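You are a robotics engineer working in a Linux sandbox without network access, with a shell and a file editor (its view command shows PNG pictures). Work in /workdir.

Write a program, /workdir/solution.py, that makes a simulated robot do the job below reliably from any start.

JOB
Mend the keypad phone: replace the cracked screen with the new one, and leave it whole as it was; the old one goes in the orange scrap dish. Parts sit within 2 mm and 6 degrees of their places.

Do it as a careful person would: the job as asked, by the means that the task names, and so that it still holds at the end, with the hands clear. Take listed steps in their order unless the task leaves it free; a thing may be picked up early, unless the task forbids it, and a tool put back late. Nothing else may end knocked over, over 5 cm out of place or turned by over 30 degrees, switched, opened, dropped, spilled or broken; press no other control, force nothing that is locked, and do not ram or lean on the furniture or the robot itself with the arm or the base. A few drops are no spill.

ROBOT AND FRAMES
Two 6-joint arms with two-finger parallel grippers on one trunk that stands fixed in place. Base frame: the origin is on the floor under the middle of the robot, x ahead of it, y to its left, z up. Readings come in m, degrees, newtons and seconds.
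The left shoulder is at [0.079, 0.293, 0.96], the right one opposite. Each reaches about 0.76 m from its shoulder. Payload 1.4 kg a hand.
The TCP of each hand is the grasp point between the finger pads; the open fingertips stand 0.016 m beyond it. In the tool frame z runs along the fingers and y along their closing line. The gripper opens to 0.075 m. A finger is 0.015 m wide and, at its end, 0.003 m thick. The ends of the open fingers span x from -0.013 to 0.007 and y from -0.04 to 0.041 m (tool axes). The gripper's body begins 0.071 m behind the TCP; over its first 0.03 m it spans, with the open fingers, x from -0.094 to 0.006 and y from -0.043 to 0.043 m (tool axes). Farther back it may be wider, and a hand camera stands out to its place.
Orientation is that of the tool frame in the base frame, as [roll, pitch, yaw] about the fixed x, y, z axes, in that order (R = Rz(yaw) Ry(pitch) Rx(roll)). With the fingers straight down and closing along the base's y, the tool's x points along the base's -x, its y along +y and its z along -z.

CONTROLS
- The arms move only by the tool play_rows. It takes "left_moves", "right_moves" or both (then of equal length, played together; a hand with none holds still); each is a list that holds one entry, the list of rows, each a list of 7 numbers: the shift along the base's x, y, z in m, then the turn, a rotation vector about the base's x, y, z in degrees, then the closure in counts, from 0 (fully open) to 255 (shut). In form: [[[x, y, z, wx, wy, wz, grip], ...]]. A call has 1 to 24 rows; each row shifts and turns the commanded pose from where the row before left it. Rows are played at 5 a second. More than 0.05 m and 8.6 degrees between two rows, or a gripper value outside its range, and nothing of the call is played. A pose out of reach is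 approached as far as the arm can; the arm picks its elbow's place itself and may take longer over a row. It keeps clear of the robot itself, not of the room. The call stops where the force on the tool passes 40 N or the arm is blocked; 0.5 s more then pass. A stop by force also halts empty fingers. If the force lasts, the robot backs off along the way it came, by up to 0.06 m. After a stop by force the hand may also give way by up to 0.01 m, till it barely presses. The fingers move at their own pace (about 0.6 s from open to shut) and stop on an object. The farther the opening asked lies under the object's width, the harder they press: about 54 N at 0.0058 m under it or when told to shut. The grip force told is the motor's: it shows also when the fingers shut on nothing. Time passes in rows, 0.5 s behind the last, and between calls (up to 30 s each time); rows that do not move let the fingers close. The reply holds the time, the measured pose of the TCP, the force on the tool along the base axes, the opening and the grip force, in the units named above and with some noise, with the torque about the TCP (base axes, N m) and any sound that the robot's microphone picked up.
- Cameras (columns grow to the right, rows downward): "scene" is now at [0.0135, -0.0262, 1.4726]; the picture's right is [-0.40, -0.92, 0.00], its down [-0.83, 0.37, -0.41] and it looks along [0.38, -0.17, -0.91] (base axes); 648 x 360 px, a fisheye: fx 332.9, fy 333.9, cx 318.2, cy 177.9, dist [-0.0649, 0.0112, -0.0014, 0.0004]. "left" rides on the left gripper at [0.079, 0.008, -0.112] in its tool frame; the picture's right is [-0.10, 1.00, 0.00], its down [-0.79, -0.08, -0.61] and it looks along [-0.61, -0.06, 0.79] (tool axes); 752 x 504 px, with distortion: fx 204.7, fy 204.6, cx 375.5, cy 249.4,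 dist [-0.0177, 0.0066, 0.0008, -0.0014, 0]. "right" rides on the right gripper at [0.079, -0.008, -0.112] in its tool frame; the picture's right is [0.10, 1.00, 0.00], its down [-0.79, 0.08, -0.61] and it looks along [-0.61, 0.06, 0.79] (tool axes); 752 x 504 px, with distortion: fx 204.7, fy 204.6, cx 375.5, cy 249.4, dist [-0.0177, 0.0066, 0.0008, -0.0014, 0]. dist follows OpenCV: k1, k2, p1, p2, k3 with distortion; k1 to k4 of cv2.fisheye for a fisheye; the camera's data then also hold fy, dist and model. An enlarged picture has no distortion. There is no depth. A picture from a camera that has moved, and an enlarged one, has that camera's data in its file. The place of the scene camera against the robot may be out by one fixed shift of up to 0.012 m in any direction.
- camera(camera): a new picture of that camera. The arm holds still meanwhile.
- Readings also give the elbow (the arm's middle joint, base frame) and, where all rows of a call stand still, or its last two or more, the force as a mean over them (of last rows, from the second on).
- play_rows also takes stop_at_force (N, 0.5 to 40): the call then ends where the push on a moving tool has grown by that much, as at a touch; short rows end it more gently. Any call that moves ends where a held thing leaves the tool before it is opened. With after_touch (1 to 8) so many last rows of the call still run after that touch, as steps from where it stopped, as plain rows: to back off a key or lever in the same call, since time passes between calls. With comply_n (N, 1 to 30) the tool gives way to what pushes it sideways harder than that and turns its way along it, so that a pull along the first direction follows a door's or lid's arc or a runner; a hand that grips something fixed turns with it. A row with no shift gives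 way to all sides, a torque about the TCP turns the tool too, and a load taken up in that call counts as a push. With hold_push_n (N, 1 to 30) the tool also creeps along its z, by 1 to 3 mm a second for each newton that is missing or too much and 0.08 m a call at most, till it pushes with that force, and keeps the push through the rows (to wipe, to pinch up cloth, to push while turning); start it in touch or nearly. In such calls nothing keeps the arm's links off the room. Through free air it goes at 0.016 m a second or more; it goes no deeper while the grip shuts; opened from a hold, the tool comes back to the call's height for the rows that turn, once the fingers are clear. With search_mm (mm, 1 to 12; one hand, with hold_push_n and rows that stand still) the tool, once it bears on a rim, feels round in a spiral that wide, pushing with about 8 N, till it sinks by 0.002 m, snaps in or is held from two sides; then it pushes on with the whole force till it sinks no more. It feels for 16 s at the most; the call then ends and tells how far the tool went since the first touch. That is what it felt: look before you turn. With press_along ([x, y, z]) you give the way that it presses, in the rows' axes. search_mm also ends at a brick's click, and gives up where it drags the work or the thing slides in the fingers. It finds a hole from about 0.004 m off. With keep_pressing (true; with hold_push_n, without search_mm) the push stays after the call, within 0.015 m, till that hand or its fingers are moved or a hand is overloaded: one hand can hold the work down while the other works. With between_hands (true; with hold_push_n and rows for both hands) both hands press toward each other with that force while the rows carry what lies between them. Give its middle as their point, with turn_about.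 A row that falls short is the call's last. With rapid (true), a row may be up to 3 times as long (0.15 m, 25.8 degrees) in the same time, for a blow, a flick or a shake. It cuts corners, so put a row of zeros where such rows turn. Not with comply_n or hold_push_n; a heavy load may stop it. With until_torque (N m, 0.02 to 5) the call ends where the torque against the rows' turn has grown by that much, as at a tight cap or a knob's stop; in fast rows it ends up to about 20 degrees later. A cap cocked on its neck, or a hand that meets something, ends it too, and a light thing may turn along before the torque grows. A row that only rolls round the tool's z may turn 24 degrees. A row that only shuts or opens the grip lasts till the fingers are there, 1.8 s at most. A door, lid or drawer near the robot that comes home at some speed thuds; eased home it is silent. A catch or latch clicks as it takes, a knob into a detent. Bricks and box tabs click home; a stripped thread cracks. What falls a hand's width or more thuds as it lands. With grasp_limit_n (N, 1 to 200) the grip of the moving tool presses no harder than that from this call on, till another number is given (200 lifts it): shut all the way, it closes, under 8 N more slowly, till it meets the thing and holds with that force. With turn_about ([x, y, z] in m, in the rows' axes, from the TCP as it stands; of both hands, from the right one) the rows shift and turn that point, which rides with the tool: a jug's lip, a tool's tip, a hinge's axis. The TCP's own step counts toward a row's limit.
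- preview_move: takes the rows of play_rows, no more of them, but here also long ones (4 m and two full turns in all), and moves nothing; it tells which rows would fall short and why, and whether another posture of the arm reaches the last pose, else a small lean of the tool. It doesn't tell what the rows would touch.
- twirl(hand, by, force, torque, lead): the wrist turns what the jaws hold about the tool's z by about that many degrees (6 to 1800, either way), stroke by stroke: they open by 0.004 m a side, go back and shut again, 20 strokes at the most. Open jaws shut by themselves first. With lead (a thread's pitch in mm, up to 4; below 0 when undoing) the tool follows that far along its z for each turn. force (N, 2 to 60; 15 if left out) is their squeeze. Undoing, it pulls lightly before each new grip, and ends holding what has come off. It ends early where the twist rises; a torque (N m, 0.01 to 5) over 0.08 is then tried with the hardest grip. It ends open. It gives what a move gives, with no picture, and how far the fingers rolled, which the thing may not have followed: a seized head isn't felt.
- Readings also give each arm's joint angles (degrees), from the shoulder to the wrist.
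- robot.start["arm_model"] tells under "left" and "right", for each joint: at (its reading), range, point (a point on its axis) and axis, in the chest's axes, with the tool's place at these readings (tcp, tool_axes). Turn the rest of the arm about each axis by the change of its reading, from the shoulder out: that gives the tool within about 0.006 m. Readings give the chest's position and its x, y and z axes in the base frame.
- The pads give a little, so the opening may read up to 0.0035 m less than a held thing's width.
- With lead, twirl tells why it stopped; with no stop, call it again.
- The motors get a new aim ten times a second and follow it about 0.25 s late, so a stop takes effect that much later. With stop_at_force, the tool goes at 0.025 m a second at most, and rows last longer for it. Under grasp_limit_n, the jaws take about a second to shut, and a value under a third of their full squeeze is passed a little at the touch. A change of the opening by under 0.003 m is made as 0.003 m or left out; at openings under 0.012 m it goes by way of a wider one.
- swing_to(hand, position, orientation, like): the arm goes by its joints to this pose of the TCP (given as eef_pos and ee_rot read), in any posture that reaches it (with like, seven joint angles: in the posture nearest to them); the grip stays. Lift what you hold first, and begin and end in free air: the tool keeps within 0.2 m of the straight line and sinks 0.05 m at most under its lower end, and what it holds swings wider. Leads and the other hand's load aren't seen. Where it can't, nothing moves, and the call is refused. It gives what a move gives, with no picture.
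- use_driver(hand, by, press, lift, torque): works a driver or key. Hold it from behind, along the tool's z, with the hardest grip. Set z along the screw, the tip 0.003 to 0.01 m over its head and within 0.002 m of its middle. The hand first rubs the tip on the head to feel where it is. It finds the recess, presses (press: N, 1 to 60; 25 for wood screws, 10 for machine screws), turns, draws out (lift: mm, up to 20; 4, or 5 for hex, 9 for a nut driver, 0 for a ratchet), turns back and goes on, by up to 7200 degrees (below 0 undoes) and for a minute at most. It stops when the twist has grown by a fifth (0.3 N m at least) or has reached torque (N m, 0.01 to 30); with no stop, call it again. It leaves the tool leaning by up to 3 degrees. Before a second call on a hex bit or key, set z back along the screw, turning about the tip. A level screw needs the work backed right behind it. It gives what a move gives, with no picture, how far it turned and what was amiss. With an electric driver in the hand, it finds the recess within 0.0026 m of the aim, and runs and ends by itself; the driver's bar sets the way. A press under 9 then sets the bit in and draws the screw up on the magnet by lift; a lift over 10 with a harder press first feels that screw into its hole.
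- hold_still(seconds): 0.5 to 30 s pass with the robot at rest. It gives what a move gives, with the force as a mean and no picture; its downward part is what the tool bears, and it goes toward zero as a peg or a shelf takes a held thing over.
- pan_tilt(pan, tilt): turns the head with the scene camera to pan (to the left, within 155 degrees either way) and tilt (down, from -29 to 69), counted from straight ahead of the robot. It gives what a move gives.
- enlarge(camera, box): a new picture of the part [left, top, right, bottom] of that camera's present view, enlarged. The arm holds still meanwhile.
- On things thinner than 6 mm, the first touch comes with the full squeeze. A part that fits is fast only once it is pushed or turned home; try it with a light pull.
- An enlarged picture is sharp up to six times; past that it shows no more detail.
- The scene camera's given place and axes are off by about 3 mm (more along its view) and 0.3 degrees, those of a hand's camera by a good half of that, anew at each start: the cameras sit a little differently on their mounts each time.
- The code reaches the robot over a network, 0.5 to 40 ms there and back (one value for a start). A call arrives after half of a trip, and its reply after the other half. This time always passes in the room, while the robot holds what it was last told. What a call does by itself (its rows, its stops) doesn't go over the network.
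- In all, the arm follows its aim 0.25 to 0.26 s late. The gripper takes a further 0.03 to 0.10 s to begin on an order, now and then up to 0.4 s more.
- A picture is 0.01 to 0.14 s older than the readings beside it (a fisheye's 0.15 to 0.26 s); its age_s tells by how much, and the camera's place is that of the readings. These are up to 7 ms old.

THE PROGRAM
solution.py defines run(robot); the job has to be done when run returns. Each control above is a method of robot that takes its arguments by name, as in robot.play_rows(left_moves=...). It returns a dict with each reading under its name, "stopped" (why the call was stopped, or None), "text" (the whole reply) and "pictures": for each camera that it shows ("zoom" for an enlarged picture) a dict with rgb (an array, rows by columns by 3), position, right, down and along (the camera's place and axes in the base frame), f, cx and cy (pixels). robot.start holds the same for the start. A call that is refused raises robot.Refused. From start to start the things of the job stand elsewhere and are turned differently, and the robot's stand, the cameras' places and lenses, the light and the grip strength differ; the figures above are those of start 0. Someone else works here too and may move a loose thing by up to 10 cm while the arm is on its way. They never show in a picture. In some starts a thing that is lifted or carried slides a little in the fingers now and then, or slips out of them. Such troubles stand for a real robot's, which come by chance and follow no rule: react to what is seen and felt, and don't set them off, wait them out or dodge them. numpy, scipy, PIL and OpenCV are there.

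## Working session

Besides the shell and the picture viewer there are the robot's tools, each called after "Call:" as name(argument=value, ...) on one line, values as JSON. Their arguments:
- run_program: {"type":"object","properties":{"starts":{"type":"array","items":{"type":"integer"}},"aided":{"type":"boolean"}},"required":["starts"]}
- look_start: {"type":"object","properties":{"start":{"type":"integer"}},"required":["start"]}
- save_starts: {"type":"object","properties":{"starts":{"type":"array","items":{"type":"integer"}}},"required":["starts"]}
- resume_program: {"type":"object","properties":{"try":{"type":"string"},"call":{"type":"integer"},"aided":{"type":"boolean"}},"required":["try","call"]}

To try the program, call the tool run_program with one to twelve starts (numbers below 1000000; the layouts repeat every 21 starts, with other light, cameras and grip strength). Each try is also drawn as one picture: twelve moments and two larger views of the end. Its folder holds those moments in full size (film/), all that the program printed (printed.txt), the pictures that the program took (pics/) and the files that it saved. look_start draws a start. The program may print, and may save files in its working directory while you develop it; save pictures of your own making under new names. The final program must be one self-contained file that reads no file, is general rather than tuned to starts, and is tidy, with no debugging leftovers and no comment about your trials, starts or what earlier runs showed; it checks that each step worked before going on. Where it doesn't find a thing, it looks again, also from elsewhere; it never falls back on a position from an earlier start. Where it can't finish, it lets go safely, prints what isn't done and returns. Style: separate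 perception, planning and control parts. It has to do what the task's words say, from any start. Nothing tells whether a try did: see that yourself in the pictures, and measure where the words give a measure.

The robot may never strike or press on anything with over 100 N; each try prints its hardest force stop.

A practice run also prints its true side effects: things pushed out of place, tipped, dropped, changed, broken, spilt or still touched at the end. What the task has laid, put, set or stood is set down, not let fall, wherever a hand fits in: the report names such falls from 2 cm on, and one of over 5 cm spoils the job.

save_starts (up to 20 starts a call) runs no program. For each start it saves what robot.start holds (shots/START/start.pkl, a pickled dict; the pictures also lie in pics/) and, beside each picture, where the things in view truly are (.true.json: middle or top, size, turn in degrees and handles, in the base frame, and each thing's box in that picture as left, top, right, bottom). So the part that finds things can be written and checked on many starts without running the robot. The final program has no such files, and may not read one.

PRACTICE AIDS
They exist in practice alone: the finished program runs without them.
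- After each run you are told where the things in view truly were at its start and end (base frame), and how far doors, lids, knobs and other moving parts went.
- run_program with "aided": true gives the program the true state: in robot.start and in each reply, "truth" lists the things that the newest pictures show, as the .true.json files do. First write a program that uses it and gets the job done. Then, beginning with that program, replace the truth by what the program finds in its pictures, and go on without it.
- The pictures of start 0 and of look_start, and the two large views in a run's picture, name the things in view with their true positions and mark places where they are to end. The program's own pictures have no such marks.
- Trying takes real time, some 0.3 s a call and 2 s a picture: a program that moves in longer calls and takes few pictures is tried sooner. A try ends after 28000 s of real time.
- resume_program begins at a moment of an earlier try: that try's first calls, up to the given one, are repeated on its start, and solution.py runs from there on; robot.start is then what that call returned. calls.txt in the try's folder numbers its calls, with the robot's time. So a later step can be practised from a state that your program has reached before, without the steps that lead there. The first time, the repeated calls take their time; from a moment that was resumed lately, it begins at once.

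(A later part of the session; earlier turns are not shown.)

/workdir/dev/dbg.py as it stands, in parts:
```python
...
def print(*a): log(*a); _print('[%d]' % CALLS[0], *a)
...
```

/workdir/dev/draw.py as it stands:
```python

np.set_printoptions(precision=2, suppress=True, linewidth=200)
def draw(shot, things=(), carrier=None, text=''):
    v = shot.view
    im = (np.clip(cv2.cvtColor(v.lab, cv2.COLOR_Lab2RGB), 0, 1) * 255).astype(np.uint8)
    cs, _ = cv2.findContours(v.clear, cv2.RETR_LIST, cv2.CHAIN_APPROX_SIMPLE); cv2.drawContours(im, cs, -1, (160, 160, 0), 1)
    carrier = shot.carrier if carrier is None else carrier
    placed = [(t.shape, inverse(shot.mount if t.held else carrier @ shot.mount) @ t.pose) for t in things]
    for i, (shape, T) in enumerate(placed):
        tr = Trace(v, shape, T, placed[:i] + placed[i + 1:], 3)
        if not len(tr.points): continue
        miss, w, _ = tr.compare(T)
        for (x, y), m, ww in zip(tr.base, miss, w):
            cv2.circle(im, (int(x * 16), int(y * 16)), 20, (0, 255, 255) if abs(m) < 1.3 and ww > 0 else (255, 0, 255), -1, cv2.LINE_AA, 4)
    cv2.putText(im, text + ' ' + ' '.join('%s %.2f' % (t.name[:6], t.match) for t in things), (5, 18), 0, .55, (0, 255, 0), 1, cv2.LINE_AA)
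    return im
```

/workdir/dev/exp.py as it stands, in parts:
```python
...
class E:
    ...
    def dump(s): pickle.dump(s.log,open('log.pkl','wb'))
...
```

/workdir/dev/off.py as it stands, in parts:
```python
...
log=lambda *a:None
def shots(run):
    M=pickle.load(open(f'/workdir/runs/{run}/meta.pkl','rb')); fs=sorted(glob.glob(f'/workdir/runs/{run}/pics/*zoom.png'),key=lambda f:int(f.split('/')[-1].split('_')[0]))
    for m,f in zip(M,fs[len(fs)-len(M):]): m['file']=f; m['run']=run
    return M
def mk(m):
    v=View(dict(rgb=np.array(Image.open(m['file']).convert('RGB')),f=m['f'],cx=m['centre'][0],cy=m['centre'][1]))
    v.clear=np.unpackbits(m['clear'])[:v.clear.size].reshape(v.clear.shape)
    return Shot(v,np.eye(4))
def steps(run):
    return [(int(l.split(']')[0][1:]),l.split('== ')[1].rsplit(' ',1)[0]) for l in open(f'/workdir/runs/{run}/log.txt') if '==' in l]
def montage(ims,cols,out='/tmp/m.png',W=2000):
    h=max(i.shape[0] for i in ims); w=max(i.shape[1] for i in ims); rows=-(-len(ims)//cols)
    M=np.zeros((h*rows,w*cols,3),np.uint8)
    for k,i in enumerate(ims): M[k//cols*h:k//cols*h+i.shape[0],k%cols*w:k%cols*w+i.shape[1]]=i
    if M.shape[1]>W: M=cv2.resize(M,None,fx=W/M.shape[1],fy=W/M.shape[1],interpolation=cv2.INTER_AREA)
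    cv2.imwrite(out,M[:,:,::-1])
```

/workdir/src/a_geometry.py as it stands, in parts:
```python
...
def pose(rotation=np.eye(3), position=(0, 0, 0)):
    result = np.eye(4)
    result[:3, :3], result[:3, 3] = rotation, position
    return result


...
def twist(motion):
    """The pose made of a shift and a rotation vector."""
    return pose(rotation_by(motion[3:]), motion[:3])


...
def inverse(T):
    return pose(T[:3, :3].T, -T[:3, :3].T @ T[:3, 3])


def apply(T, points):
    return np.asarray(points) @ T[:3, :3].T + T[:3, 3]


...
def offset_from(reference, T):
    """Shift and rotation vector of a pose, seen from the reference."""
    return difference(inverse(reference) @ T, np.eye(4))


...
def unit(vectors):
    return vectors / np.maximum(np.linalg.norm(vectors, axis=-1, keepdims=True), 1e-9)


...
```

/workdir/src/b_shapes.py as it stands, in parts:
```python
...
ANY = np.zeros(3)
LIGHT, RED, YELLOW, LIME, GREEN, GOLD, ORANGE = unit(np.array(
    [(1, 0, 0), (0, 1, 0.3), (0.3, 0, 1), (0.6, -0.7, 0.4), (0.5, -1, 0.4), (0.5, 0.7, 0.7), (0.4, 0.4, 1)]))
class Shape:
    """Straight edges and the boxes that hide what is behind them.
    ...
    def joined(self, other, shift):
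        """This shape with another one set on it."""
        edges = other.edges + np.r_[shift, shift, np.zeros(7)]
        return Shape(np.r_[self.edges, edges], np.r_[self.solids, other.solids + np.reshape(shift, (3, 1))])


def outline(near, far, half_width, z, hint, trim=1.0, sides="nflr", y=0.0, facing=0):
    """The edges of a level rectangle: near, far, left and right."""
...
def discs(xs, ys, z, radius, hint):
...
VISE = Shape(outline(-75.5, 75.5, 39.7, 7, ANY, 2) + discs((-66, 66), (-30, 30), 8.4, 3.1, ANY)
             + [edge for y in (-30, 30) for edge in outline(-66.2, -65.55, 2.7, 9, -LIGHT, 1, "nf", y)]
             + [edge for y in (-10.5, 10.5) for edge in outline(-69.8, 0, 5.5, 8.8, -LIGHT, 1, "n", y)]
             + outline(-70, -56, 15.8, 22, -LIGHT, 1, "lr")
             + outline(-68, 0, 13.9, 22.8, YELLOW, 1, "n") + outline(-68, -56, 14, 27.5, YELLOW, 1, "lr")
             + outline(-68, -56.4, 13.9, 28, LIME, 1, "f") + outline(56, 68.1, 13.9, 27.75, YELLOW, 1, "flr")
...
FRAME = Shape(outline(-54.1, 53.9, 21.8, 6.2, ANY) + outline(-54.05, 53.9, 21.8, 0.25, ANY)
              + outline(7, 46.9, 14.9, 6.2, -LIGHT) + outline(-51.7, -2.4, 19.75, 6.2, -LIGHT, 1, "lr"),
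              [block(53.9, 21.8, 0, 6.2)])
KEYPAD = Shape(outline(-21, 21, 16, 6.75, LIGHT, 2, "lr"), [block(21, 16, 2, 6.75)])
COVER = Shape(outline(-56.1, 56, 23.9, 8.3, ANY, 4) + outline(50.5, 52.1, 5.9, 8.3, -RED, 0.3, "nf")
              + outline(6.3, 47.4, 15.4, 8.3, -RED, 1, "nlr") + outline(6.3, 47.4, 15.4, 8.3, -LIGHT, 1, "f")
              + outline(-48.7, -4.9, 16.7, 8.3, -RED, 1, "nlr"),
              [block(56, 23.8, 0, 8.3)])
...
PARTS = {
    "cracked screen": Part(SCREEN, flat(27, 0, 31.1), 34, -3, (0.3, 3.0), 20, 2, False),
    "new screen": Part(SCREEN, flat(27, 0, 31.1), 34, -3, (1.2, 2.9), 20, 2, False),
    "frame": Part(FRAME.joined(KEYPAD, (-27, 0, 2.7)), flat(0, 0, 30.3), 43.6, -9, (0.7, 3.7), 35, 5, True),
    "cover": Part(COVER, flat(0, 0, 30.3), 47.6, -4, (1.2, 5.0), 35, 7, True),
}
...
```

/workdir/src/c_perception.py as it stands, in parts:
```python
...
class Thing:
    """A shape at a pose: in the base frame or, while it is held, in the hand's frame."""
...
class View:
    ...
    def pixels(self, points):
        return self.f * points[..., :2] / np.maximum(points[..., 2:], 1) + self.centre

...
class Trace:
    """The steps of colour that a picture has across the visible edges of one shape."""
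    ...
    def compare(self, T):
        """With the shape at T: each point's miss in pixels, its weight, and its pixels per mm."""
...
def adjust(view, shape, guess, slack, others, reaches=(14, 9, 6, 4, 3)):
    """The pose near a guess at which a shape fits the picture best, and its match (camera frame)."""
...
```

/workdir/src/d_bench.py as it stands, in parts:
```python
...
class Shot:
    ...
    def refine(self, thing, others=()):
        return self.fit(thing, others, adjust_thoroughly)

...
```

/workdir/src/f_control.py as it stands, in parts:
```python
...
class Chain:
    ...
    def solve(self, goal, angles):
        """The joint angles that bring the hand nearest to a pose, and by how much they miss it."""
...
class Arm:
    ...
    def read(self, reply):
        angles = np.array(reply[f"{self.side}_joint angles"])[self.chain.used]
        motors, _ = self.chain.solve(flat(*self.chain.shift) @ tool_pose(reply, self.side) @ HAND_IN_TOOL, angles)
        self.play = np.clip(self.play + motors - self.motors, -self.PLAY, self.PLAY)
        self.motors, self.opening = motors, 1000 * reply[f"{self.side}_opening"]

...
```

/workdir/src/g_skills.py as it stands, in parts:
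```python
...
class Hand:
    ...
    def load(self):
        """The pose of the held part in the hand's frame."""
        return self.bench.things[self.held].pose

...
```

View /tmp/m.png

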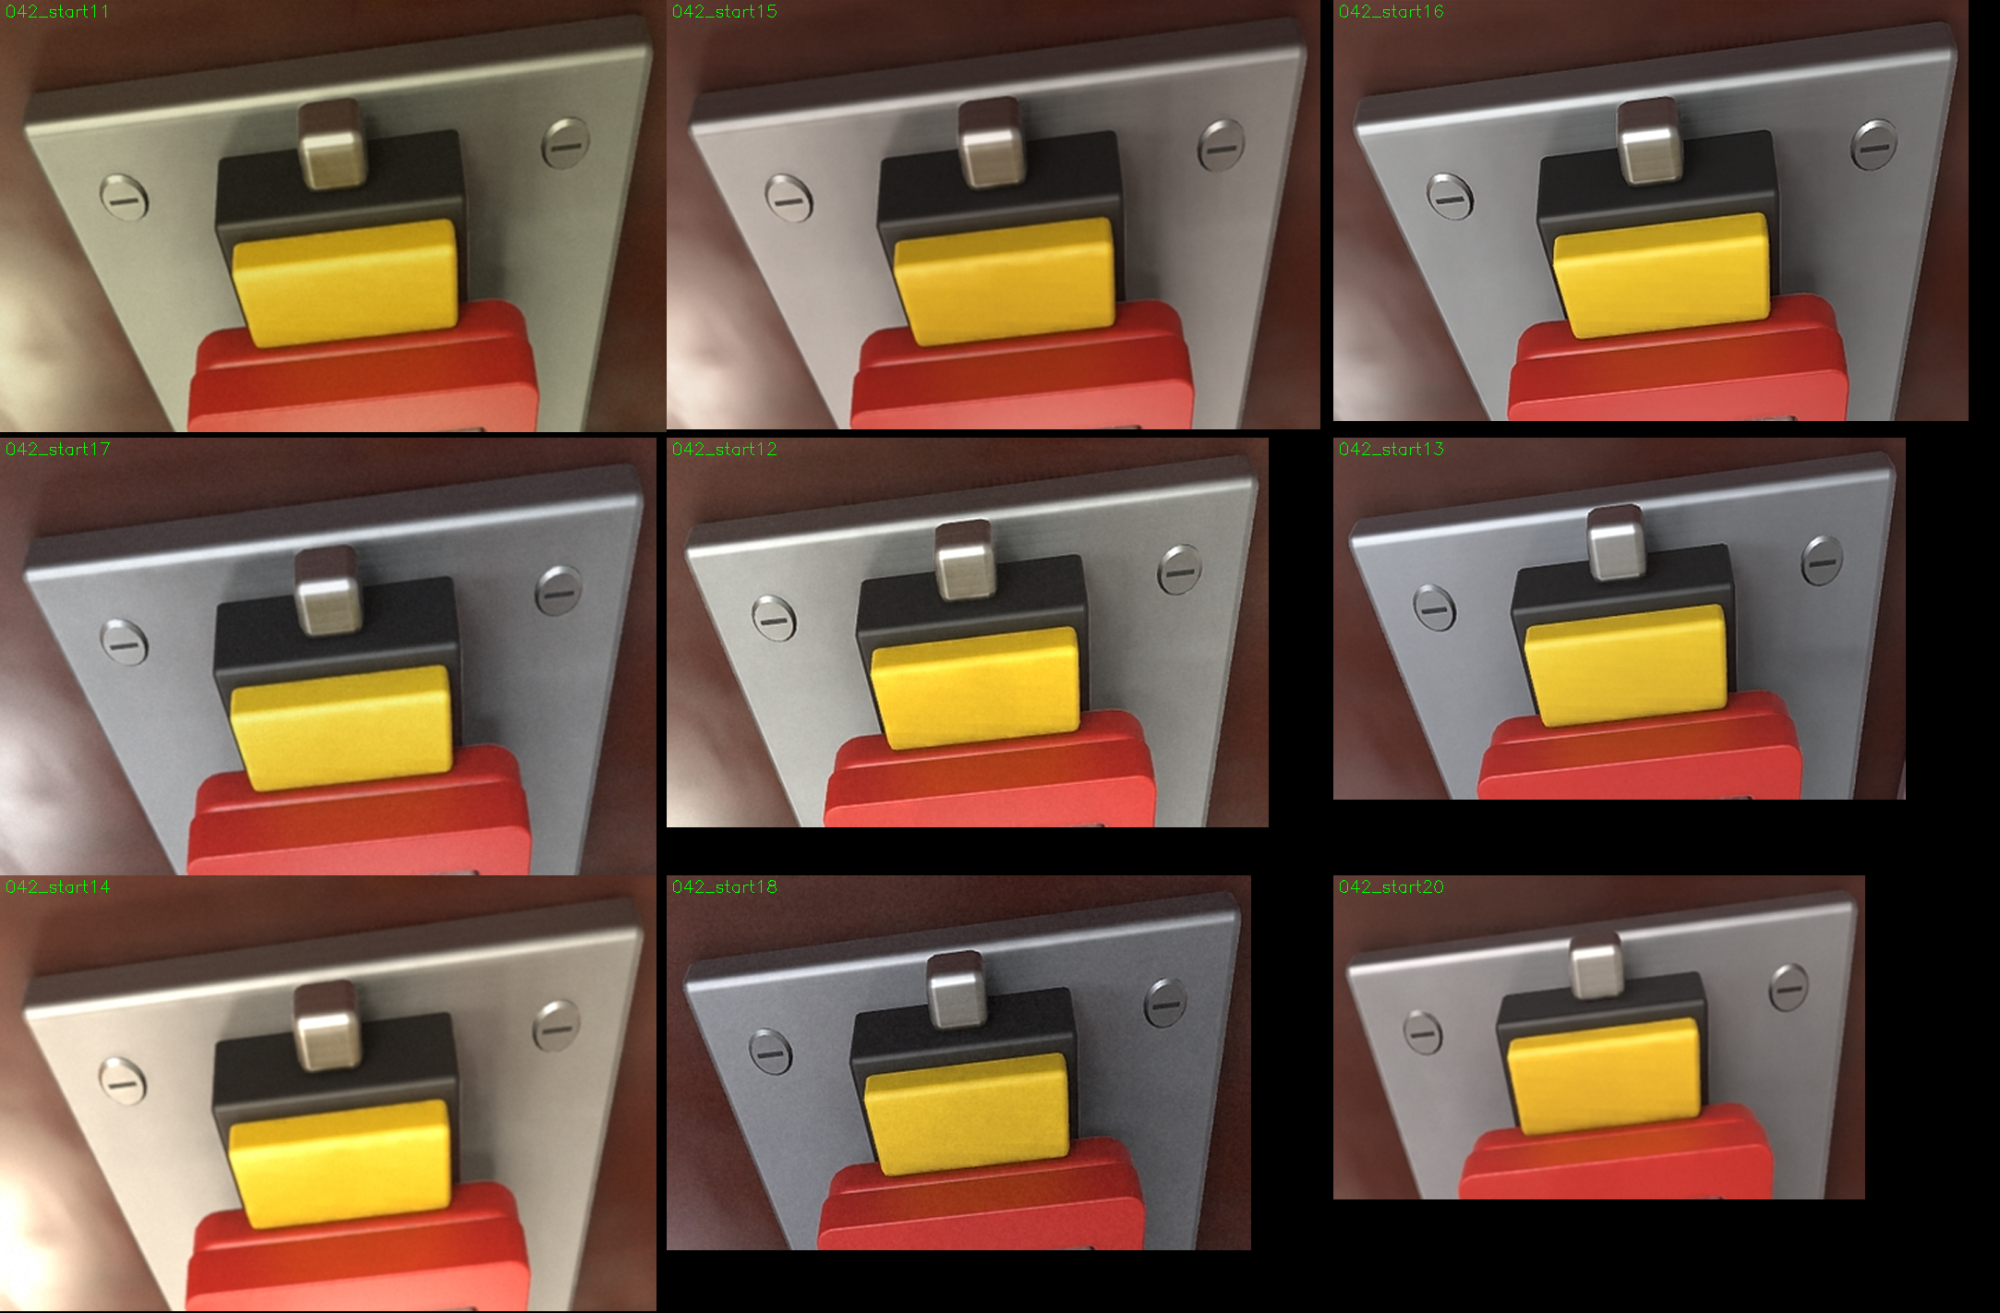

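```bash
cd /workdir; cat > dev/ds.py <<'E'
exec(open('/workdir/dev/off.py').read())
np.set_printoptions(precision=2,suppress=True,linewidth=220)
import os
def dataset():
    out=[]
    for d in sorted(glob.glob('/workdir/runs/0*/meta.pkl')):
        run=d.split('/')[-2]
        if run[:3] not in ('037','041','042') and int(run[:3])<46: continue
        try: M=shots(run); st=steps(run)
        except Exception as e: continue
        if not st or st[0][0]!=0: continue
        seated={int(l.split(']')[0][1:]):l.split()[2] for l in open(f'/workdir/runs/{run}/log.txt') if '] seated ' in l}
        for name in ('frame','cover'):
            a=[c for c,t in st if t=='take off the '+name]
            if not a: continue
            a=a[0]; b=([c for c,t in st if c>a]+[999])[0]; got=[]
            for m in M:
                if (a<m['call']<b or seated.get(m['call'])==name) and 'phone' in m['fits'] and name in m['fits'] and not m['fits'][name][2]:
                    T=m['fits']['phone'][0]; cam=inverse(T)[:3,3]
                    if cam[2]>185 or m['fits'][name][1]<0.8: continue
                    got.append((run,name,m))
            out+=got[:1]+got[1:][-1:]
    return out
E
cat > dev/t23.py <<'E'
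exec(open('/workdir/dev/ds.py').read())
D=dataset(); print(len(D))
out=[]
for run,name,m in D:
    sh=mk(m); P=PARTS[name]; T=m['fits']['phone'][0]
    part=sh.refine(Thing(name,P.shape,m['fits'][name][0]))
    ph=sh.refine(Thing('phone',VISE,part.pose@inverse(P.seat),(8,8,8,4,4,4)),[part])
    joint=sh.refine(Thing('phone',VISE.joined(P.shape,P.seat[:3,3]),part.pose@inverse(P.seat),(8,8,8,4,4,4)))
    print(run,name,m['call'],inverse(T)[:3,3].round(),offset_from(ph.pose@P.seat,part.pose),round(part.match,2),round(ph.match,2),offset_from(joint.pose@P.seat,part.pose))
    out.append((run,name,m,joint.pose,part.pose))
pickle.dump(out,open('/tmp/ds.pkl','wb'))
E
python3 dev/t23.py
```

```text
80
037_start1 frame 42 [-92.   7. 179.] [ 0.01  0.03 -0.24 -0.17  0.54 -0.02] 0.97 0.95 [-0.07 -0.    0.05 -0.06  0.25 -0.01]
037_start1 frame 163 [-90.   8. 177.] [ 0.02  0.02 -0.23 -0.18  0.51 -0.02] 0.98 0.94 [-0.07 -0.    0.07 -0.08  0.23 -0.01]
037_start1 cover 21 [-134.    8.  138.] [-0.25 -0.   -0.1  -0.09  0.37  0.01] 0.97 0.89 [-0.25 -0.   -0.06 -0.08  0.33  0.  ]
037_start1 cover 194 [-130.    9.  129.] [-0.37 -0.02 -0.14 -0.05  0.52 -0.14] 0.97 0.88 [-0.4  -0.01 -0.04  0.01  0.45 -0.09]
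037_start2 frame 46 [-112.    4.  169.] [-0.03 -0.08 -0.05 -0.29  0.26 -0.08] 0.98 0.95 [-0.05 -0.04  0.05 -0.31  0.09 -0.04]
037_start2 frame 48 [-109.    9.  150.] [-0.03 -0.07 -0.12 -0.23  0.33 -0.04] 0.96 0.95 [-0.07 -0.04  0.06 -0.27  0.12 -0.03]
037_start2 cover 21 [-131.    9.  136.] [-0.31 -0.    0.12 -0.19  0.3  -0.03] 0.97 0.88 [-0.27 -0.01  0.05 -0.17  0.27 -0.03]
037_start2 cover 23 [-133.    8.  116.] [-0.34 -0.05  0.21 -0.27  0.17 -0.16] 0.97 0.91 [-0.27 -0.04  0.09 -0.27  0.18 -0.13]
037_start3 frame 47 [-102.    9.  178.] [-0.03 -0.05 -0.08 -0.25  0.41 -0.06] 0.97 0.95 [-0.08 -0.02  0.08 -0.24  0.19 -0.02]
037_start3 frame 151 [-101.   10.  172.] [-0.01 -0.08 -0.12 -0.13  0.38  0.08] 0.98 0.95 [-0.07 -0.03  0.07 -0.21  0.18  0.08]
037_start3 cover 21 [-94.   9. 178.] [-0.   -0.06 -0.17 -0.36  0.34 -0.07] 0.98 0.96 [-0.05 -0.04 -0.03 -0.35  0.18 -0.04]
037_start3 cover 185 [-97.   9. 173.] [ 0.   -0.07 -0.17 -0.38  0.32 -0.01] 0.98 0.95 [-0.04 -0.04 -0.01 -0.4   0.14  0.  ]
037_start4 frame 45 [-118.    9.  161.] [ 0.02 -0.05 -0.25 -0.2   0.15 -0.03] 0.96 0.93 [-0.04 -0.02 -0.01 -0.17  0.06 -0.01]
037_start4 frame 47 [-118.    8.  143.] [-0.01 -0.09 -0.23 -0.19  0.18 -0.04] 0.94 0.94 [-0.07 -0.04 -0.02 -0.22  0.1  -0.03]
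037_start4 cover 21 [-112.    9.  163.] [-0.01 -0.01 -0.3  -0.13  0.14 -0.04] 0.98 0.94 [-0.06 -0.01 -0.05 -0.06  0.1  -0.03]
037_start4 cover 23 [-113.    8.  144.] [ 0.02 -0.02 -0.26 -0.11  0.09 -0.05] 0.93 0.94 [-0.03 -0.01 -0.07 -0.07  0.06 -0.03]
041_start10 frame 47 [-137.    6.  138.] [ 0.27 -0.17 -0.22 -0.1   0.32  0.03] 0.87 0.89 [ 0.27 -0.03 -0.04 -0.39 -0.08  0.05]
041_start10 frame 49 [-137.    6.  117.] [-0.01 -0.21 -0.2  -0.18  0.57 -0.03] 0.89 0.93 [ 0.04 -0.08  0.04 -0.38  0.07 -0.01]
041_start10 cover 21 [-134.    9.  134.] [-0.81  0.13  1.03  0.26  0.06  0.13] 0.97 0.87 [-0.38 -0.04  0.03 -0.21  0.38 -0.08]
041_start10 cover 23 [-136.    7.  115.] [-0.3  -0.12  0.3  -0.24  0.02 -0.2 ] 0.97 0.93 [-0.21 -0.07  0.1  -0.25  0.1  -0.15]
041_start5 frame 48 [-133.    7.  143.] [-0.11 -0.09 -0.01 -0.31  0.28 -0.12] 0.93 0.86 [-0.1  -0.07  0.06 -0.29  0.12 -0.09]
041_start5 frame 59 [-131.    7.  121.] [-0.44 -0.08 -0.22 -0.31  0.8  -0.09] 0.87 0.91 [-0.44 -0.06 -0.08 -0.29  0.61 -0.05]
041_start5 cover 21 [-124.   12.  144.] [-0.81  0.16  1.83  0.39 -0.54  0.07] 0.97 0.9 [-0.2  -0.02  0.04 -0.18  0.22 -0.07]
041_start5 cover 23 [-127.    6.  125.] [-0.28 -0.07 -0.04 -0.31  0.42 -0.14] 0.97 0.89 [-0.25 -0.04 -0.04 -0.27  0.33 -0.1 ]
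041_start6 frame 44 [-120.    8.  158.] [-0.05 -0.09 -0.05 -0.16  0.21 -0.07] 0.98 0.96 [-0.07 -0.04  0.03 -0.22  0.11 -0.04]
041_start6 frame 149 [-118.   11.  154.] [ 0.1  -0.1  -0.27 -0.37  0.15 -0.11] 0.97 0.96 [ 0.06 -0.06 -0.09 -0.37  0.01 -0.08]
041_start6 cover 21 [-132.    9.  137.] [-0.35 -0.03  0.13 -0.19  0.31 -0.07] 0.98 0.9 [-0.31 -0.02  0.08 -0.21  0.27 -0.05]
041_start6 cover 190 [-136.   10.  127.] [-0.3  -0.05  0.06 -0.21  0.3  -0.09] 0.97 0.89 [-0.26 -0.03  0.04 -0.23  0.23 -0.07]
041_start7 frame 44 [-133.    7.  142.] [-0.13 -0.1  -0.07 -0.19  0.28 -0.07] 0.84 0.9 [-0.13 -0.04 -0.01 -0.24  0.2  -0.04]
041_start7 frame 55 [-134.    9.  121.] [-0.14 -0.11  0.   -0.28  0.18 -0.14] 0.86 0.93 [-0.11 -0.05 -0.04 -0.28  0.18 -0.08]
041_start7 cover 21 [-131.    9.  137.] [-0.16 -0.04 -0.1  -0.11  0.29 -0.04] 0.97 0.89 [-0.19 -0.01  0.   -0.1   0.2  -0.03]
041_start7 cover 23 [-134.   10.  116.] [-0.21 -0.06 -0.02 -0.22  0.24 -0.16] 0.97 0.9 [-0.2  -0.04  0.03 -0.19  0.16 -0.11]
041_start8 frame 47 [-93.   9. 182.] [ 0.06 -0.07 -0.18 -0.21  0.41 -0.08] 0.98 0.96 [-0.01 -0.02  0.01 -0.22  0.12 -0.03]
041_start8 frame 154 [-91.   8. 174.] [ 0.16 -0.08 -0.35 -1.01  0.23  0.01] 0.95 0.95 [ 0.08 -0.07 -0.14 -0.96 -0.04  0.01]
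041_start8 cover 21 [-120.    9.  151.] [-0.25 -0.01  0.29 -0.33  0.11 -0.07] 0.96 0.92 [-0.21 -0.02  0.15 -0.29  0.16 -0.07]
041_start8 cover 212 [-119.   10.  148.] [-0.29 -0.02  0.32 -0.24  0.13 -0.05] 0.98 0.93 [-0.23 -0.02  0.13 -0.23  0.2  -0.05]
041_start9 frame 46 [-136.    9.  139.] [-0.02 -0.04 -0.26 -0.11  0.29 -0.04] 0.94 0.91 [-0.08 -0.03 -0.07 -0.13  0.17 -0.04]
041_start9 frame 215 [-137.    8.  135.] [-0.25 -0.08 -0.08  0.1   0.4   0.02] 0.85 0.91 [-0.27 -0.03  0.01  0.04  0.31  0.03]
041_start9 cover 21 [-129.    9.  142.] [-0.14 -0.01 -0.19 -0.09  0.29 -0.03] 0.98 0.93 [-0.18 -0.01 -0.07 -0.09  0.27 -0.03]
041_start9 cover 257 [-135.    9.  130.] [-0.28 -0.01 -0.21 -0.09  0.44  0.09] 0.98 0.92 [-0.33 -0.   -0.06 -0.13  0.37  0.05]
042_start11 frame 46 [-136.    8.  136.] [-0.56  0.11  0.89  0.27 -0.    0.18] 0.87 0.87 [-0.13 -0.03 -0.05 -0.2   0.24 -0.01]
042_start11 frame 48 [-136.    8.  118.] [-0.21 -0.11 -0.08 -0.22  0.35 -0.1 ] 0.87 0.89 [-0.21 -0.04  0.08 -0.2   0.15 -0.03]
042_start11 cover 21 [-130.    9.  138.] [-0.61  0.15  1.16  0.25 -0.25  0.13] 0.98 0.87 [-0.2  -0.01  0.12 -0.13  0.12 -0.02]
042_start11 cover 23 [-135.    9.  116.] [-0.66  0.12  1.31  0.21 -0.56  0.03] 0.97 0.91 [-0.15 -0.04  0.07 -0.16  0.08 -0.11]
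042_start12 frame 47 [-93.   7. 182.] [ 0.02 -0.07 -0.15 -0.27  0.45 -0.08] 0.98 0.95 [-0.05 -0.03  0.06 -0.27  0.17 -0.03]
042_start12 frame 154 [-91.  10. 176.] [ 0.06 -0.08 -0.24  0.42  0.42  0.06] 0.96 0.96 [-0.02  0.01  0.04  0.27  0.12  0.07]
042_start12 cover 21 [-122.   11.  150.] [-0.21  0.01  0.11 -0.27  0.21 -0.04] 0.96 0.93 [-0.19 -0.02  0.05 -0.22  0.22 -0.04]
042_start12 cover 202 [-123.    8.  144.] [-0.25 -0.03  0.16 -0.27  0.23  0.14] 0.98 0.93 [-0.22 -0.01  0.1  -0.32  0.21  0.1 ]
042_start13 frame 49 [-118.    8.  154.] [-0.05 -0.08 -0.02 -0.11  0.15 -0.06] 0.97 0.95 [-0.05 -0.04  0.03 -0.16  0.08 -0.04]
042_start13 frame 164 [-119.   10.  149.] [ 0.22 -0.08 -0.37 -0.46  0.03 -0.1 ] 0.95 0.95 [ 0.18 -0.06 -0.2  -0.44 -0.08 -0.09]
042_start13 cover 21 [-116.    9.  158.] [-0.17 -0.04  0.1  -0.16  0.11 -0.08] 0.98 0.95 [-0.16 -0.02  0.1  -0.17  0.14 -0.06]
042_start13 cover 210 [-111.    8.  149.] [-0.2  -0.04  0.08 -0.21  0.2   0.09] 0.94 0.96 [-0.19 -0.02  0.07 -0.26  0.22  0.07]
042_start14 frame 45 [-114.    9.  161.] [ 0.01 -0.01 -0.17 -0.14  0.17  0.02] 0.96 0.94 [-0.03 -0.01 -0.02 -0.12  0.08  0.02]
042_start14 frame 169 [-115.    8.  154.] [-0.09 -0.06 -0.13  0.35  0.34  0.03] 0.91 0.94 [-0.14  0.02  0.09  0.27  0.16  0.05]
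042_start14 cover 21 [-130.   10.  136.] [-0.59  0.16  0.84  0.34 -0.01  0.16] 0.97 0.88 [-0.27  0.01  0.02 -0.01  0.28 -0.  ]
042_start14 cover 220 [-131.    7.  127.] [-0.7   0.09  0.88  0.33  0.   -0.08] 0.97 0.87 [-0.43  0.02  0.25  0.13  0.22 -0.12]
042_start15 frame 45 [-132.    9.  137.] [-0.08 -0.08 -0.13 -0.19  0.33 -0.07] 0.87 0.9 [-0.09 -0.05 -0.01 -0.22  0.16 -0.05]
042_start15 frame 47 [-129.    9.  125.] [-0.16 -0.07 -0.1  -0.23  0.36 -0.06] 0.87 0.89 [-0.17 -0.04  0.01 -0.22  0.22 -0.03]
042_start15 cover 21 [-130.    9.  135.] [-0.61  0.12  1.05  0.26 -0.14  0.15] 0.97 0.88 [-0.21 -0.01  0.05 -0.16  0.2  -0.02]
042_start15 cover 23 [-130.   10.  117.] [-0.72  0.14  1.31  0.23 -0.41  0.07] 0.97 0.89 [-0.2  -0.04  0.06 -0.21  0.15 -0.11]
042_start16 frame 49 [-136.    6.  140.] [-0.18 -0.09  0.1  -0.23  0.27 -0.07] 0.95 0.9 [-0.14 -0.06  0.1  -0.25  0.12 -0.06]
042_start16 frame 318 [-140.    6.  123.] [ 0.1  -0.05 -0.02 -0.38  0.03 -0.16] 0.94 0.89 [ 0.15 -0.05 -0.09 -0.34  0.   -0.12]
042_start16 cover 21 [-131.    9.  140.] [-0.35  0.    0.23 -0.25  0.26 -0.04] 0.98 0.91 [-0.29 -0.01  0.11 -0.21  0.25 -0.03]
042_start16 cover 359 [-129.    7.  133.] [-0.37 -0.03  0.1  -0.31  0.4   0.1 ] 0.98 0.91 [-0.34 -0.02  0.07 -0.35  0.33  0.08]
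042_start17 frame 45 [-137.    8.  139.] [-0.06 -0.09 -0.17 -0.14  0.27 -0.05] 0.94 0.91 [-0.1  -0.04 -0.02 -0.18  0.15 -0.03]
042_start17 frame 190 [-134.    6.  134.] [-0.26 -0.11 -0.    0.08  0.35 -0.01] 0.85 0.91 [-0.27 -0.04  0.09 -0.01  0.25  0.01]
042_start17 cover 21 [-132.    9.  135.] [-0.21 -0.03 -0.12 -0.18  0.34 -0.06] 0.98 0.91 [-0.23 -0.02 -0.05 -0.16  0.29 -0.05]
042_start17 cover 309 [-136.   10.  125.] [-0.35 -0.04  0.02 -0.21  0.32 -0.02] 0.97 0.9 [-0.36 -0.02  0.06 -0.21  0.28 -0.01]
042_start18 frame 75 [-126.    8.  154.] [-0.11 -0.01  0.06 -0.31  0.23 -0.02] 0.97 0.94 [-0.09 -0.03  0.06 -0.23  0.1  -0.02]
042_start18 frame 218 [-122.    8.  147.] [-0.01 -0.15 -0.1   0.32  0.26  0.1 ] 0.93 0.95 [-0.01 -0.02 -0.02  0.12  0.08  0.12]
042_start18 cover 21 [-120.   11.  151.] [-0.2  -0.01  0.06 -0.25  0.25 -0.06] 0.97 0.93 [-0.19 -0.02  0.02 -0.2   0.24 -0.05]
042_start18 cover 257 [-119.    7.  145.] [-0.25 -0.05  0.18 -0.23  0.17 -0.02] 0.96 0.95 [-0.23 -0.03  0.1  -0.25  0.21 -0.02]
042_start19 frame 56 [-136.    5.  142.] [-0.1  -0.09 -0.02 -0.21  0.25 -0.05] 0.95 0.91 [-0.08 -0.05  0.04 -0.25  0.11 -0.04]
042_start19 frame 58 [-132.    8.  126.] [-0.19 -0.08 -0.03 -0.21  0.35 -0.08] 0.88 0.93 [-0.17 -0.05 -0.01 -0.22  0.24 -0.05]
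042_start19 cover 21 [-134.   10.  135.] [-0.34 -0.03  0.04 -0.16  0.38 -0.05] 0.98 0.88 [-0.31 -0.02  0.01 -0.16  0.33 -0.04]
042_start19 cover 33 [-136.    9.  113.] [-0.39 -0.07  0.21 -0.22  0.18 -0.16] 0.97 0.93 [-0.31 -0.05  0.1  -0.24  0.18 -0.13]
042_start20 frame 45 [-110.    5.  165.] [ 0.03 -0.06 -0.26 -0.22  0.25 -0.06] 0.98 0.95 [-0.02 -0.03 -0.08 -0.24  0.14 -0.03]
042_start20 frame 184 [-112.    7.  157.] [ 0.2  -0.06 -0.48 -0.65  0.1  -0.15] 0.95 0.96 [ 0.14 -0.05 -0.25 -0.63 -0.02 -0.13]
042_start20 cover 21 [-105.    9.  168.] [-0.   -0.01 -0.32 -0.21  0.29 -0.04] 0.98 0.93 [-0.05 -0.02 -0.09 -0.15  0.18 -0.03]
042_start20 cover 216 [-105.    7.  158.] [-0.09 -0.01 -0.18 -0.28  0.33 -0.18] 0.98 0.95 [-0.13 -0.02  0.   -0.22  0.23 -0.14]
```

```bash
cd /workdir; cat > dev/t24.py <<'E'
exec(open('/workdir/dev/ds.py').read())
D=pickle.load(open('/tmp/ds.pkl','rb'))
sel=[d for d in D if d[1]=='cover' and d[2]['call']<40][::2]
W,H=330,150
def plot(edge,label):
    rows=[]
    im=np.full((H*2,W,3),255,np.uint8)
    for k,(run,name,m,J,Pp) in enumerate(sel):
        sh=mk(m); a,b,inw=map(np.array,edge)
        ts=np.linspace(-2.5,2.5,51); prof=[]
        for s in np.linspace(0,1,20):
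            p=a+(b-a)*s; px=sh.view.pixels(apply(J,p+ts[:,None]*inw)).astype(np.float32)
            prof.append(cv2.remap(sh.view.lab,px[None],None,cv2.INTER_LINEAR)[0])
        prof=np.mean(prof,0); col=tuple(int(c) for c in np.random.RandomState(k).randint(0,220,3))
        for ch,(lo,hi) in ((0,(0,100)),(1,(-15,30))):
            pts=np.c_[(ts+2.5)/5*W,H*ch+H-(prof[:,ch]-lo)/(hi-lo)*H].astype(np.int32); cv2.polylines(im,[pts],False,col,1,cv2.LINE_AA)
    for t in range(-2,3): x=int((t+2.5)/5*W); cv2.line(im,(x,0),(x,2*H),(200,200,200) if t else (0,0,0))
    cv2.putText(im,label,(3,14),0,.45,(0,0,0)); cv2.rectangle(im,(0,0),(W-1,2*H-1),(0,0,0)); return im
E=[(((-70,39.7,7),(-40,39.7,7),(0,-1,0)),'left near'),(((-30,39.7,7),(10,39.7,7),(0,-1,0)),'left mid'),(((-70,-39.7,7),(-40,-39.7,7),(0,1,0)),'right near'),(((-30,-39.7,7),(10,-39.7,7),(0,1,0)),'right mid'),
(((-75.5,-35,7),(-75.5,35,7),(1,0,0)),'near'),(((-76,-35,1),(-76,35,1),(0,0,1)),'near bottom'),(((-69.8,6,8.8),(-69.8,15,8.8),(1,0,0)),'jaw foot'),(((-68,-12,22.8),(-68,12,22.8),(1,0,0)),'pad near'),
(((-56.4,-12,28),(-56.4,12,28),(-1,0,0)),'pad far'),(((-67,14,27.5),(-58,14,27.5),(0,-1,0)),'pad left'),(((-67,-14,27.5),(-58,-14,27.5),(0,1,0)),'pad right'),(((-55.8,17.5,23.2),(-55.8,20,23.2),(1,0,0)),'shell near'),
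(((-69,15.8,22),(-58,15.8,22),(0,-1,0)),'jaw left'),(((-69,-15.8,22),(-58,-15.8,22),(0,1,0)),'jaw right'),(((-66,-31.5,9),(-66,-28.5,9),(1,0,0)),'slot r'),(((-66,31.5,9),(-66,28.5,9),(1,0,0)),'slot l')]
montage([plot(*e) for e in E],6)
E
python3 dev/t24.py
```

```text
(no output)
```

View /tmp/m.png

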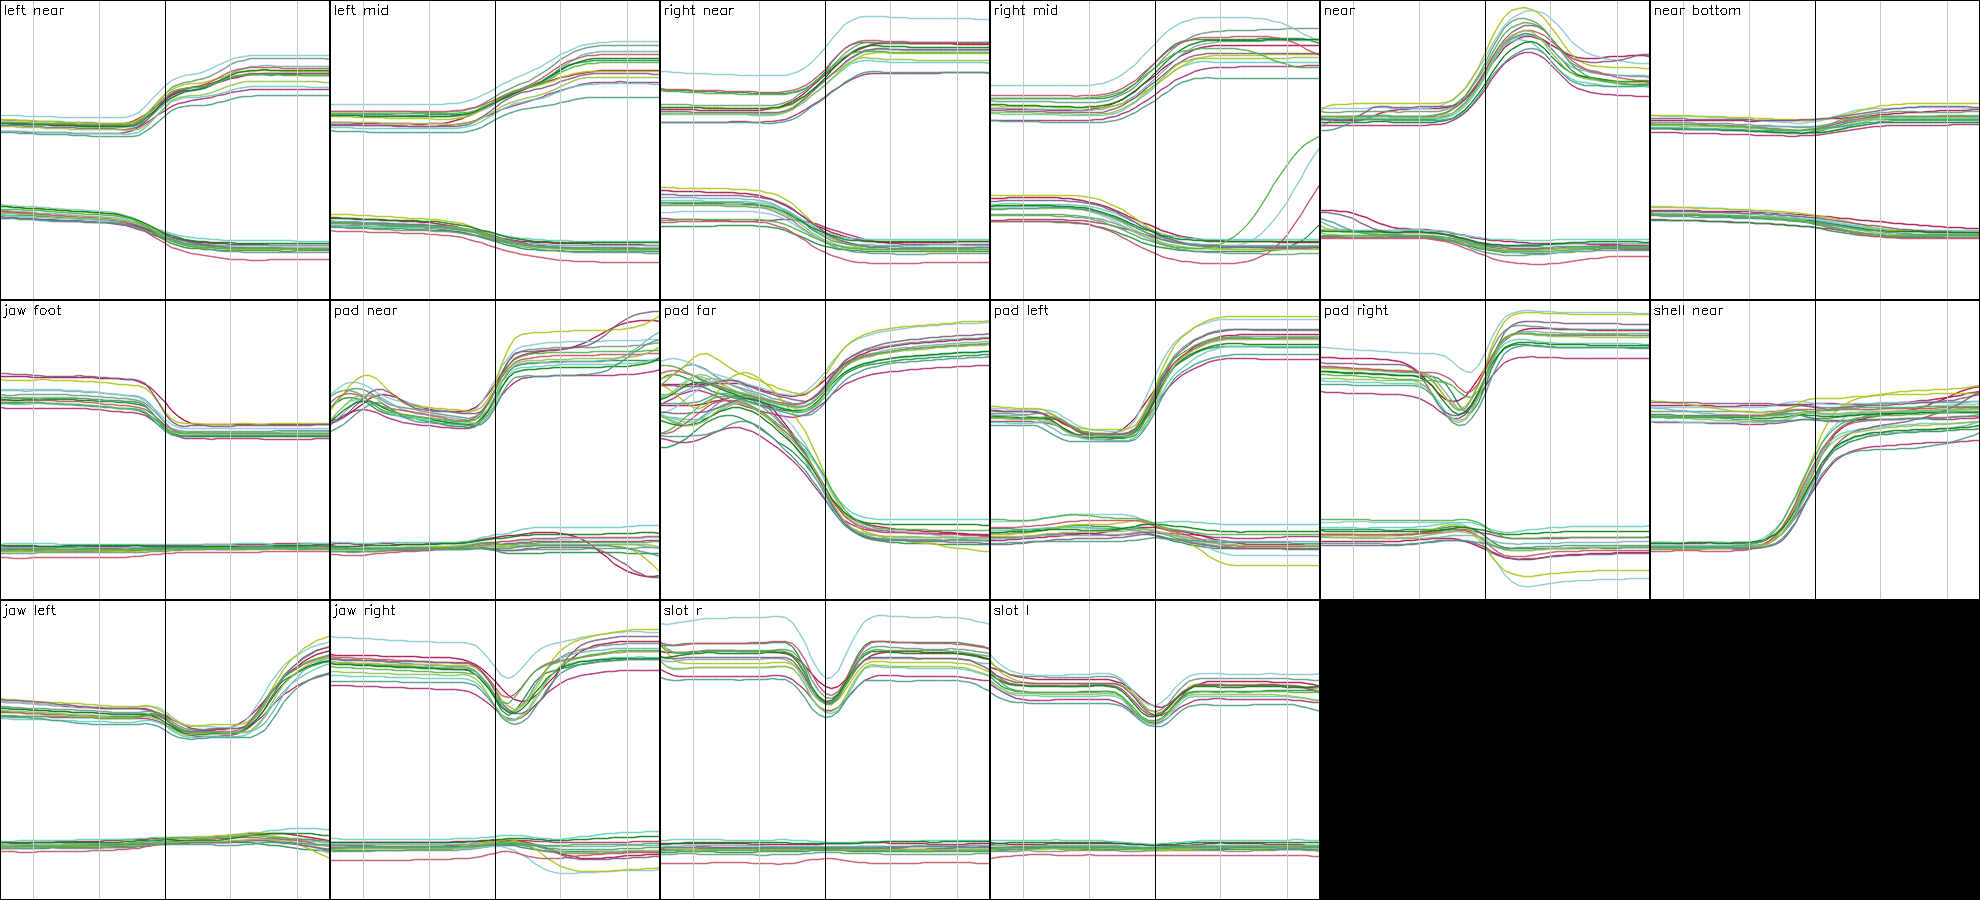

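```bash
cd /workdir; cat > dev/ba4.py <<'E'
exec(open('/workdir/dev/ds.py').read())
D=[d for d in pickle.load(open('/tmp/ds.pkl','rb')) if d[2]['call']<80]
GREY=np.array([0.5,-2.0,-0.8])
p0=dict(pw=39.8,py=0,pz=7,pn=-75.5,pnz=7,dr=3.1,dz=8.4,dx=66,sn=-66.2,sf=-65.55,sz=9,jf=-69.8,jfz=8.8,jw=15.8,jy=0,jz=22,an=-68,anz=22.8,aw=14,ay=0,az=27.5,af=-56.4,afz=28,hn=-55.8,hz=23.2,
 cn=-56.1,cf=56,cw=23.9,cz=8.3,wn=6.3,wf=47.4,ww=15.4,kn=-48.7,kf=-4.9,kw=16.7,en=50.5,ef=52.1,
 fn=-54.1,fnb=-54.05,fb=0.25,ff=53.9,fw=21.8,fwb=21.8,gn=7,gf=46.9,gw=14.9,tw=19.75)
def build(p):
    g=type('P',(),p)
    V=Shape(outline(g.pn,75.5,39.7,g.pnz,LIGHT,2,"n")+outline(-75.5,75.5,39.7,7,ANY,2,"f")+outline(-75.5,75.5,g.pw,g.pz,GREY,2,"lr",g.py)+discs((-g.dx,g.dx),(-30,30),g.dz,g.dr,ANY)
     +[e for y in (-30,30) for e in outline(g.sn,g.sf,2.7,g.sz,-LIGHT,1,"nf",y)]+[e for y in (-10.5,10.5) for e in outline(g.jf,0,5.5,g.jfz,-LIGHT,1,"n",y)]
     +outline(-70,-56,g.jw,g.jz,-LIGHT,1,"lr",g.jy)+outline(g.an,0,13.9,g.anz,YELLOW,1,"n")+outline(-68,-56,g.aw,g.az,YELLOW,1,"lr",g.ay)
     +outline(-68,g.af,13.9,g.afz,LIME,1,"f")+outline(56,68.1,13.9,27.75,YELLOW,1,"flr")+outline(g.hn,0,23.8,g.hz,RED,4,"n"),VISE.solids)
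    C=Shape(outline(g.cn,g.cf,g.cw,g.cz,ANY,4)+outline(g.en,g.ef,5.9,g.cz,-RED,0.3,"nf")+outline(g.wn,g.wf,g.ww,g.cz,-RED,1,"nlr")+outline(g.wn,g.wf,g.ww,g.cz,-LIGHT,1,"f")+outline(g.kn,g.kf,g.kw,g.cz,-RED,1,"nlr"),COVER.solids)
    F=Shape(outline(g.fn,g.ff,g.fw,6.2,ANY)+outline(g.fnb,53.9,g.fwb,g.fb,ANY)+outline(g.gn,g.gf,g.gw,6.2,-LIGHT)+outline(-51.7,-2.4,g.tw,6.2,-LIGHT,1,"lr"),FRAME.solids).joined(KEYPAD,(-27,0,2.7))
    return V,dict(cover=C,frame=F)
def joint(p,name): V,S=build(p); return V.joined(S[name],(0,0,30.3))
def evaluate(p,verbose=False):
    V,S=build(p); R={}
    for (run,name,m,J,Pp),sh in zip(D,SH):
        seat=PARTS[name].seat; part=sh.refine(Thing(name,S[name],Pp))
        worst=None
        for k in ((0,0,0,0,0,0),(0.7,-0.1,-1.3,-0.4,0.7,-0.2)):
            ph=sh.refine(Thing('phone',V,J@twist(k),(8,8,8,4,4,4)),[part]); e=offset_from(ph.pose@seat,part.pose)
            R.setdefault((name,bool(inverse(J)[0,3]<-125)),[]).append(np.r_[e,ph.match,part.match])
    for k,v in sorted(R.items()): v=np.array(v); print(k,len(v),'mean',v.mean(0),'sd',v.std(0)[:6],'max',np.abs(v).max(0)[:3])
SH=[mk(d[2]) for d in D]
if __name__=='__main__':
    p=dict(p0); evaluate(p); keys=list(p); poses=[d[3] for d in D]
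    sig=np.array([0.05 if k[0] in 'fg' or k=='tw' else 0.25 for k in keys])
    for it in range(5):
        H=np.diag(1/sig**2); g=-np.array([p[k]-p0[k] for k in keys])/sig**2
        sh0={n:joint(p,n) for n in ('cover','frame')}
        dE={n:np.array([(joint({**p,k:p[k]+0.01},n).edges[:,:6]-sh0[n].edges[:,:6])/0.01 for k in keys]) for n in sh0}
        for i,((run,name,m,J,Pp),sh) in enumerate(zip(D,SH)):
            S=sh0[name]; T,_=adjust(sh.view,S,poses[i],(8,8,8,4,4,4),[],(4,3)); poses[i]=T
            tr=Trace(sh.view,S,T,[],3); miss,w,slope=tr.compare(T); slope=slope@T[:3,:3]
            mid=tr.points[:,None]-S.start; d=unit(S.end-S.start); L=np.linalg.norm(S.end-S.start,axis=1); t=np.clip((mid*d).sum(2),0,L); e=np.linalg.norm(mid-t[...,None]*d,axis=2).argmin(1)
            mv=(dE[name][:,e,:3]+dE[name][:,e,3:])/2
            B=np.einsum('kni,ni->nk',mv,slope); A=np.hstack([slope,np.radians(np.cross(tr.points,slope))]); w=w/1.5**2
            AA=np.linalg.inv(A.T*w@A); AB=A.T*w@B
            H+=B.T*w@B-AB.T@AA@AB; g+=B.T*w@miss-AB.T@AA@(A.T*w@miss)
        dp=np.linalg.solve(H,g)
        for k,x in zip(keys,dp): p[k]+=x
        print(it,np.abs(dp).max())
    print({k:(p0[k],round(v,2)) for k,v in p.items()}); evaluate(p); pickle.dump(p,open('/tmp/p.pkl','wb'))
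E
time python3 dev/ba4.py
```

```text
('cover', False) 18 mean [-0.14 -0.02  0.05 -0.12  0.11 -0.05  0.94  0.97] sd [0.13 0.02 0.28 0.07 0.13 0.01] max [0.3  0.06 0.4 ]
('cover', True) 38 mean [-0.34 -0.04  0.31 -0.12  0.05 -0.1   0.91  0.97] sd [0.09 0.03 0.16 0.06 0.09 0.05] max [0.57 0.11 0.54]
('frame', False) 24 mean [-0.01 -0.05 -0.1  -0.12  0.29 -0.03  0.95  0.97] sd [0.04 0.05 0.1  0.06 0.15 0.03] max [0.07 0.09 0.24]
('frame', True) 32 mean [-0.15 -0.09  0.09 -0.13  0.15 -0.07  0.91  0.9 ] sd [0.12 0.05 0.18 0.03 0.2  0.03] max [0.4  0.21 0.37]
0 0.23814881613006886
1 0.05479935443033008
2 0.03400678834229955
3 0.020237783318822825
4 0.01604867063785084
{'pw': (39.8, np.float64(39.83)), 'py': (0, np.float64(0.09)), 'pz': (7, np.float64(6.71)), 'pn': (-75.5, np.float64(-75.39)), 'pnz': (7, np.float64(7.02)), 'dr': (3.1, np.float64(3.21)), 'dz': (8.4, np.float64(8.33)), 'dx': (66, np.float64(65.83)), 'sn': (-66.2, np.float64(-66.2)), 'sf': (-65.55, np.float64(-65.58)), 'sz': (9, np.float64(8.96)), 'jf': (-69.8, np.float64(-69.81)), 'jfz': (8.8, np.float64(8.78)), 'jw': (15.8, np.float64(15.74)), 'jy': (0, np.float64(0.01)), 'jz': (22, np.float64(21.99)), 'an': (-68, np.float64(-67.98)), 'anz': (22.8, np.float64(22.73)), 'aw': (14, np.float64(13.96)), 'ay': (0, np.float64(0.03)), 'az': (27.5, np.float64(27.52)), 'af': (-56.4, np.float64(-56.47)), 'afz': (28, np.float64(27.97)), 'hn': (-55.8, np.float64(-55.88)), 'hz': (23.2, np.float64(23.14)), 'cn': (-56.1, np.float64(-56.23)), 'cf': (56, np.float64(56.0)), 'cw': (23.9, np.float64(23.92)), 'cz': (8.3, np.float64(8.27)), 'wn': (6.3, np.float64(6.26)), 'wf': (47.4, np.float64(47.39)), 'ww': (15.4, np.float64(15.43)), 'kn': (-48.7, np.float64(-48.78)), 'kf': (-4.9, np.float64(-4.9)), 'kw': (16.7, np.float64(16.69)),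 'en': (50.5, np.float64(50.43)), 'ef': (52.1, np.float64(52.11)), 'fn': (-54.1, np.float64(-54.12)), 'fnb': (-54.05, np.float64(-54.08)), 'fb': (0.25, np.float64(0.2)), 'ff': (53.9, np.float64(53.88)), 'fw': (21.8, np.float64(21.71)), 'fwb': (21.8, np.float64(21.8)), 'gn': (7, np.float64(6.98)), 'gf': (46.9, np.float64(46.9)), 'gw': (14.9, np.float64(14.96)), 'tw': (19.75, np.float64(19.75))}
('cover', False) 18 mean [ 0.08 -0.01 -0.07  0.01 -0.1  -0.02  0.94  0.97] sd [0.1  0.01 0.25 0.08 0.13 0.01] max [0.25 0.05 0.41]
('cover', True) 38 mean [-0.02 -0.01  0.15  0.01 -0.15 -0.05  0.93  0.97] sd [0.08 0.02 0.11 0.07 0.07 0.05] max [0.21 0.07 0.34]
('frame', False) 24 mean [-0.   -0.   -0.04  0.02  0.12 -0.    0.95  0.97] sd [0.04 0.03 0.13 0.05 0.18 0.03] max [0.07 0.05 0.26]
('frame', True) 32 mean [ 0.01 -0.03  0.15  0.01 -0.18 -0.02  0.93  0.91] sd [0.14 0.05 0.07 0.04 0.1  0.02] max [0.38 0.16 0.26]
real	0m18.228s
user	0m18.297s
sys	0m0.200s
```

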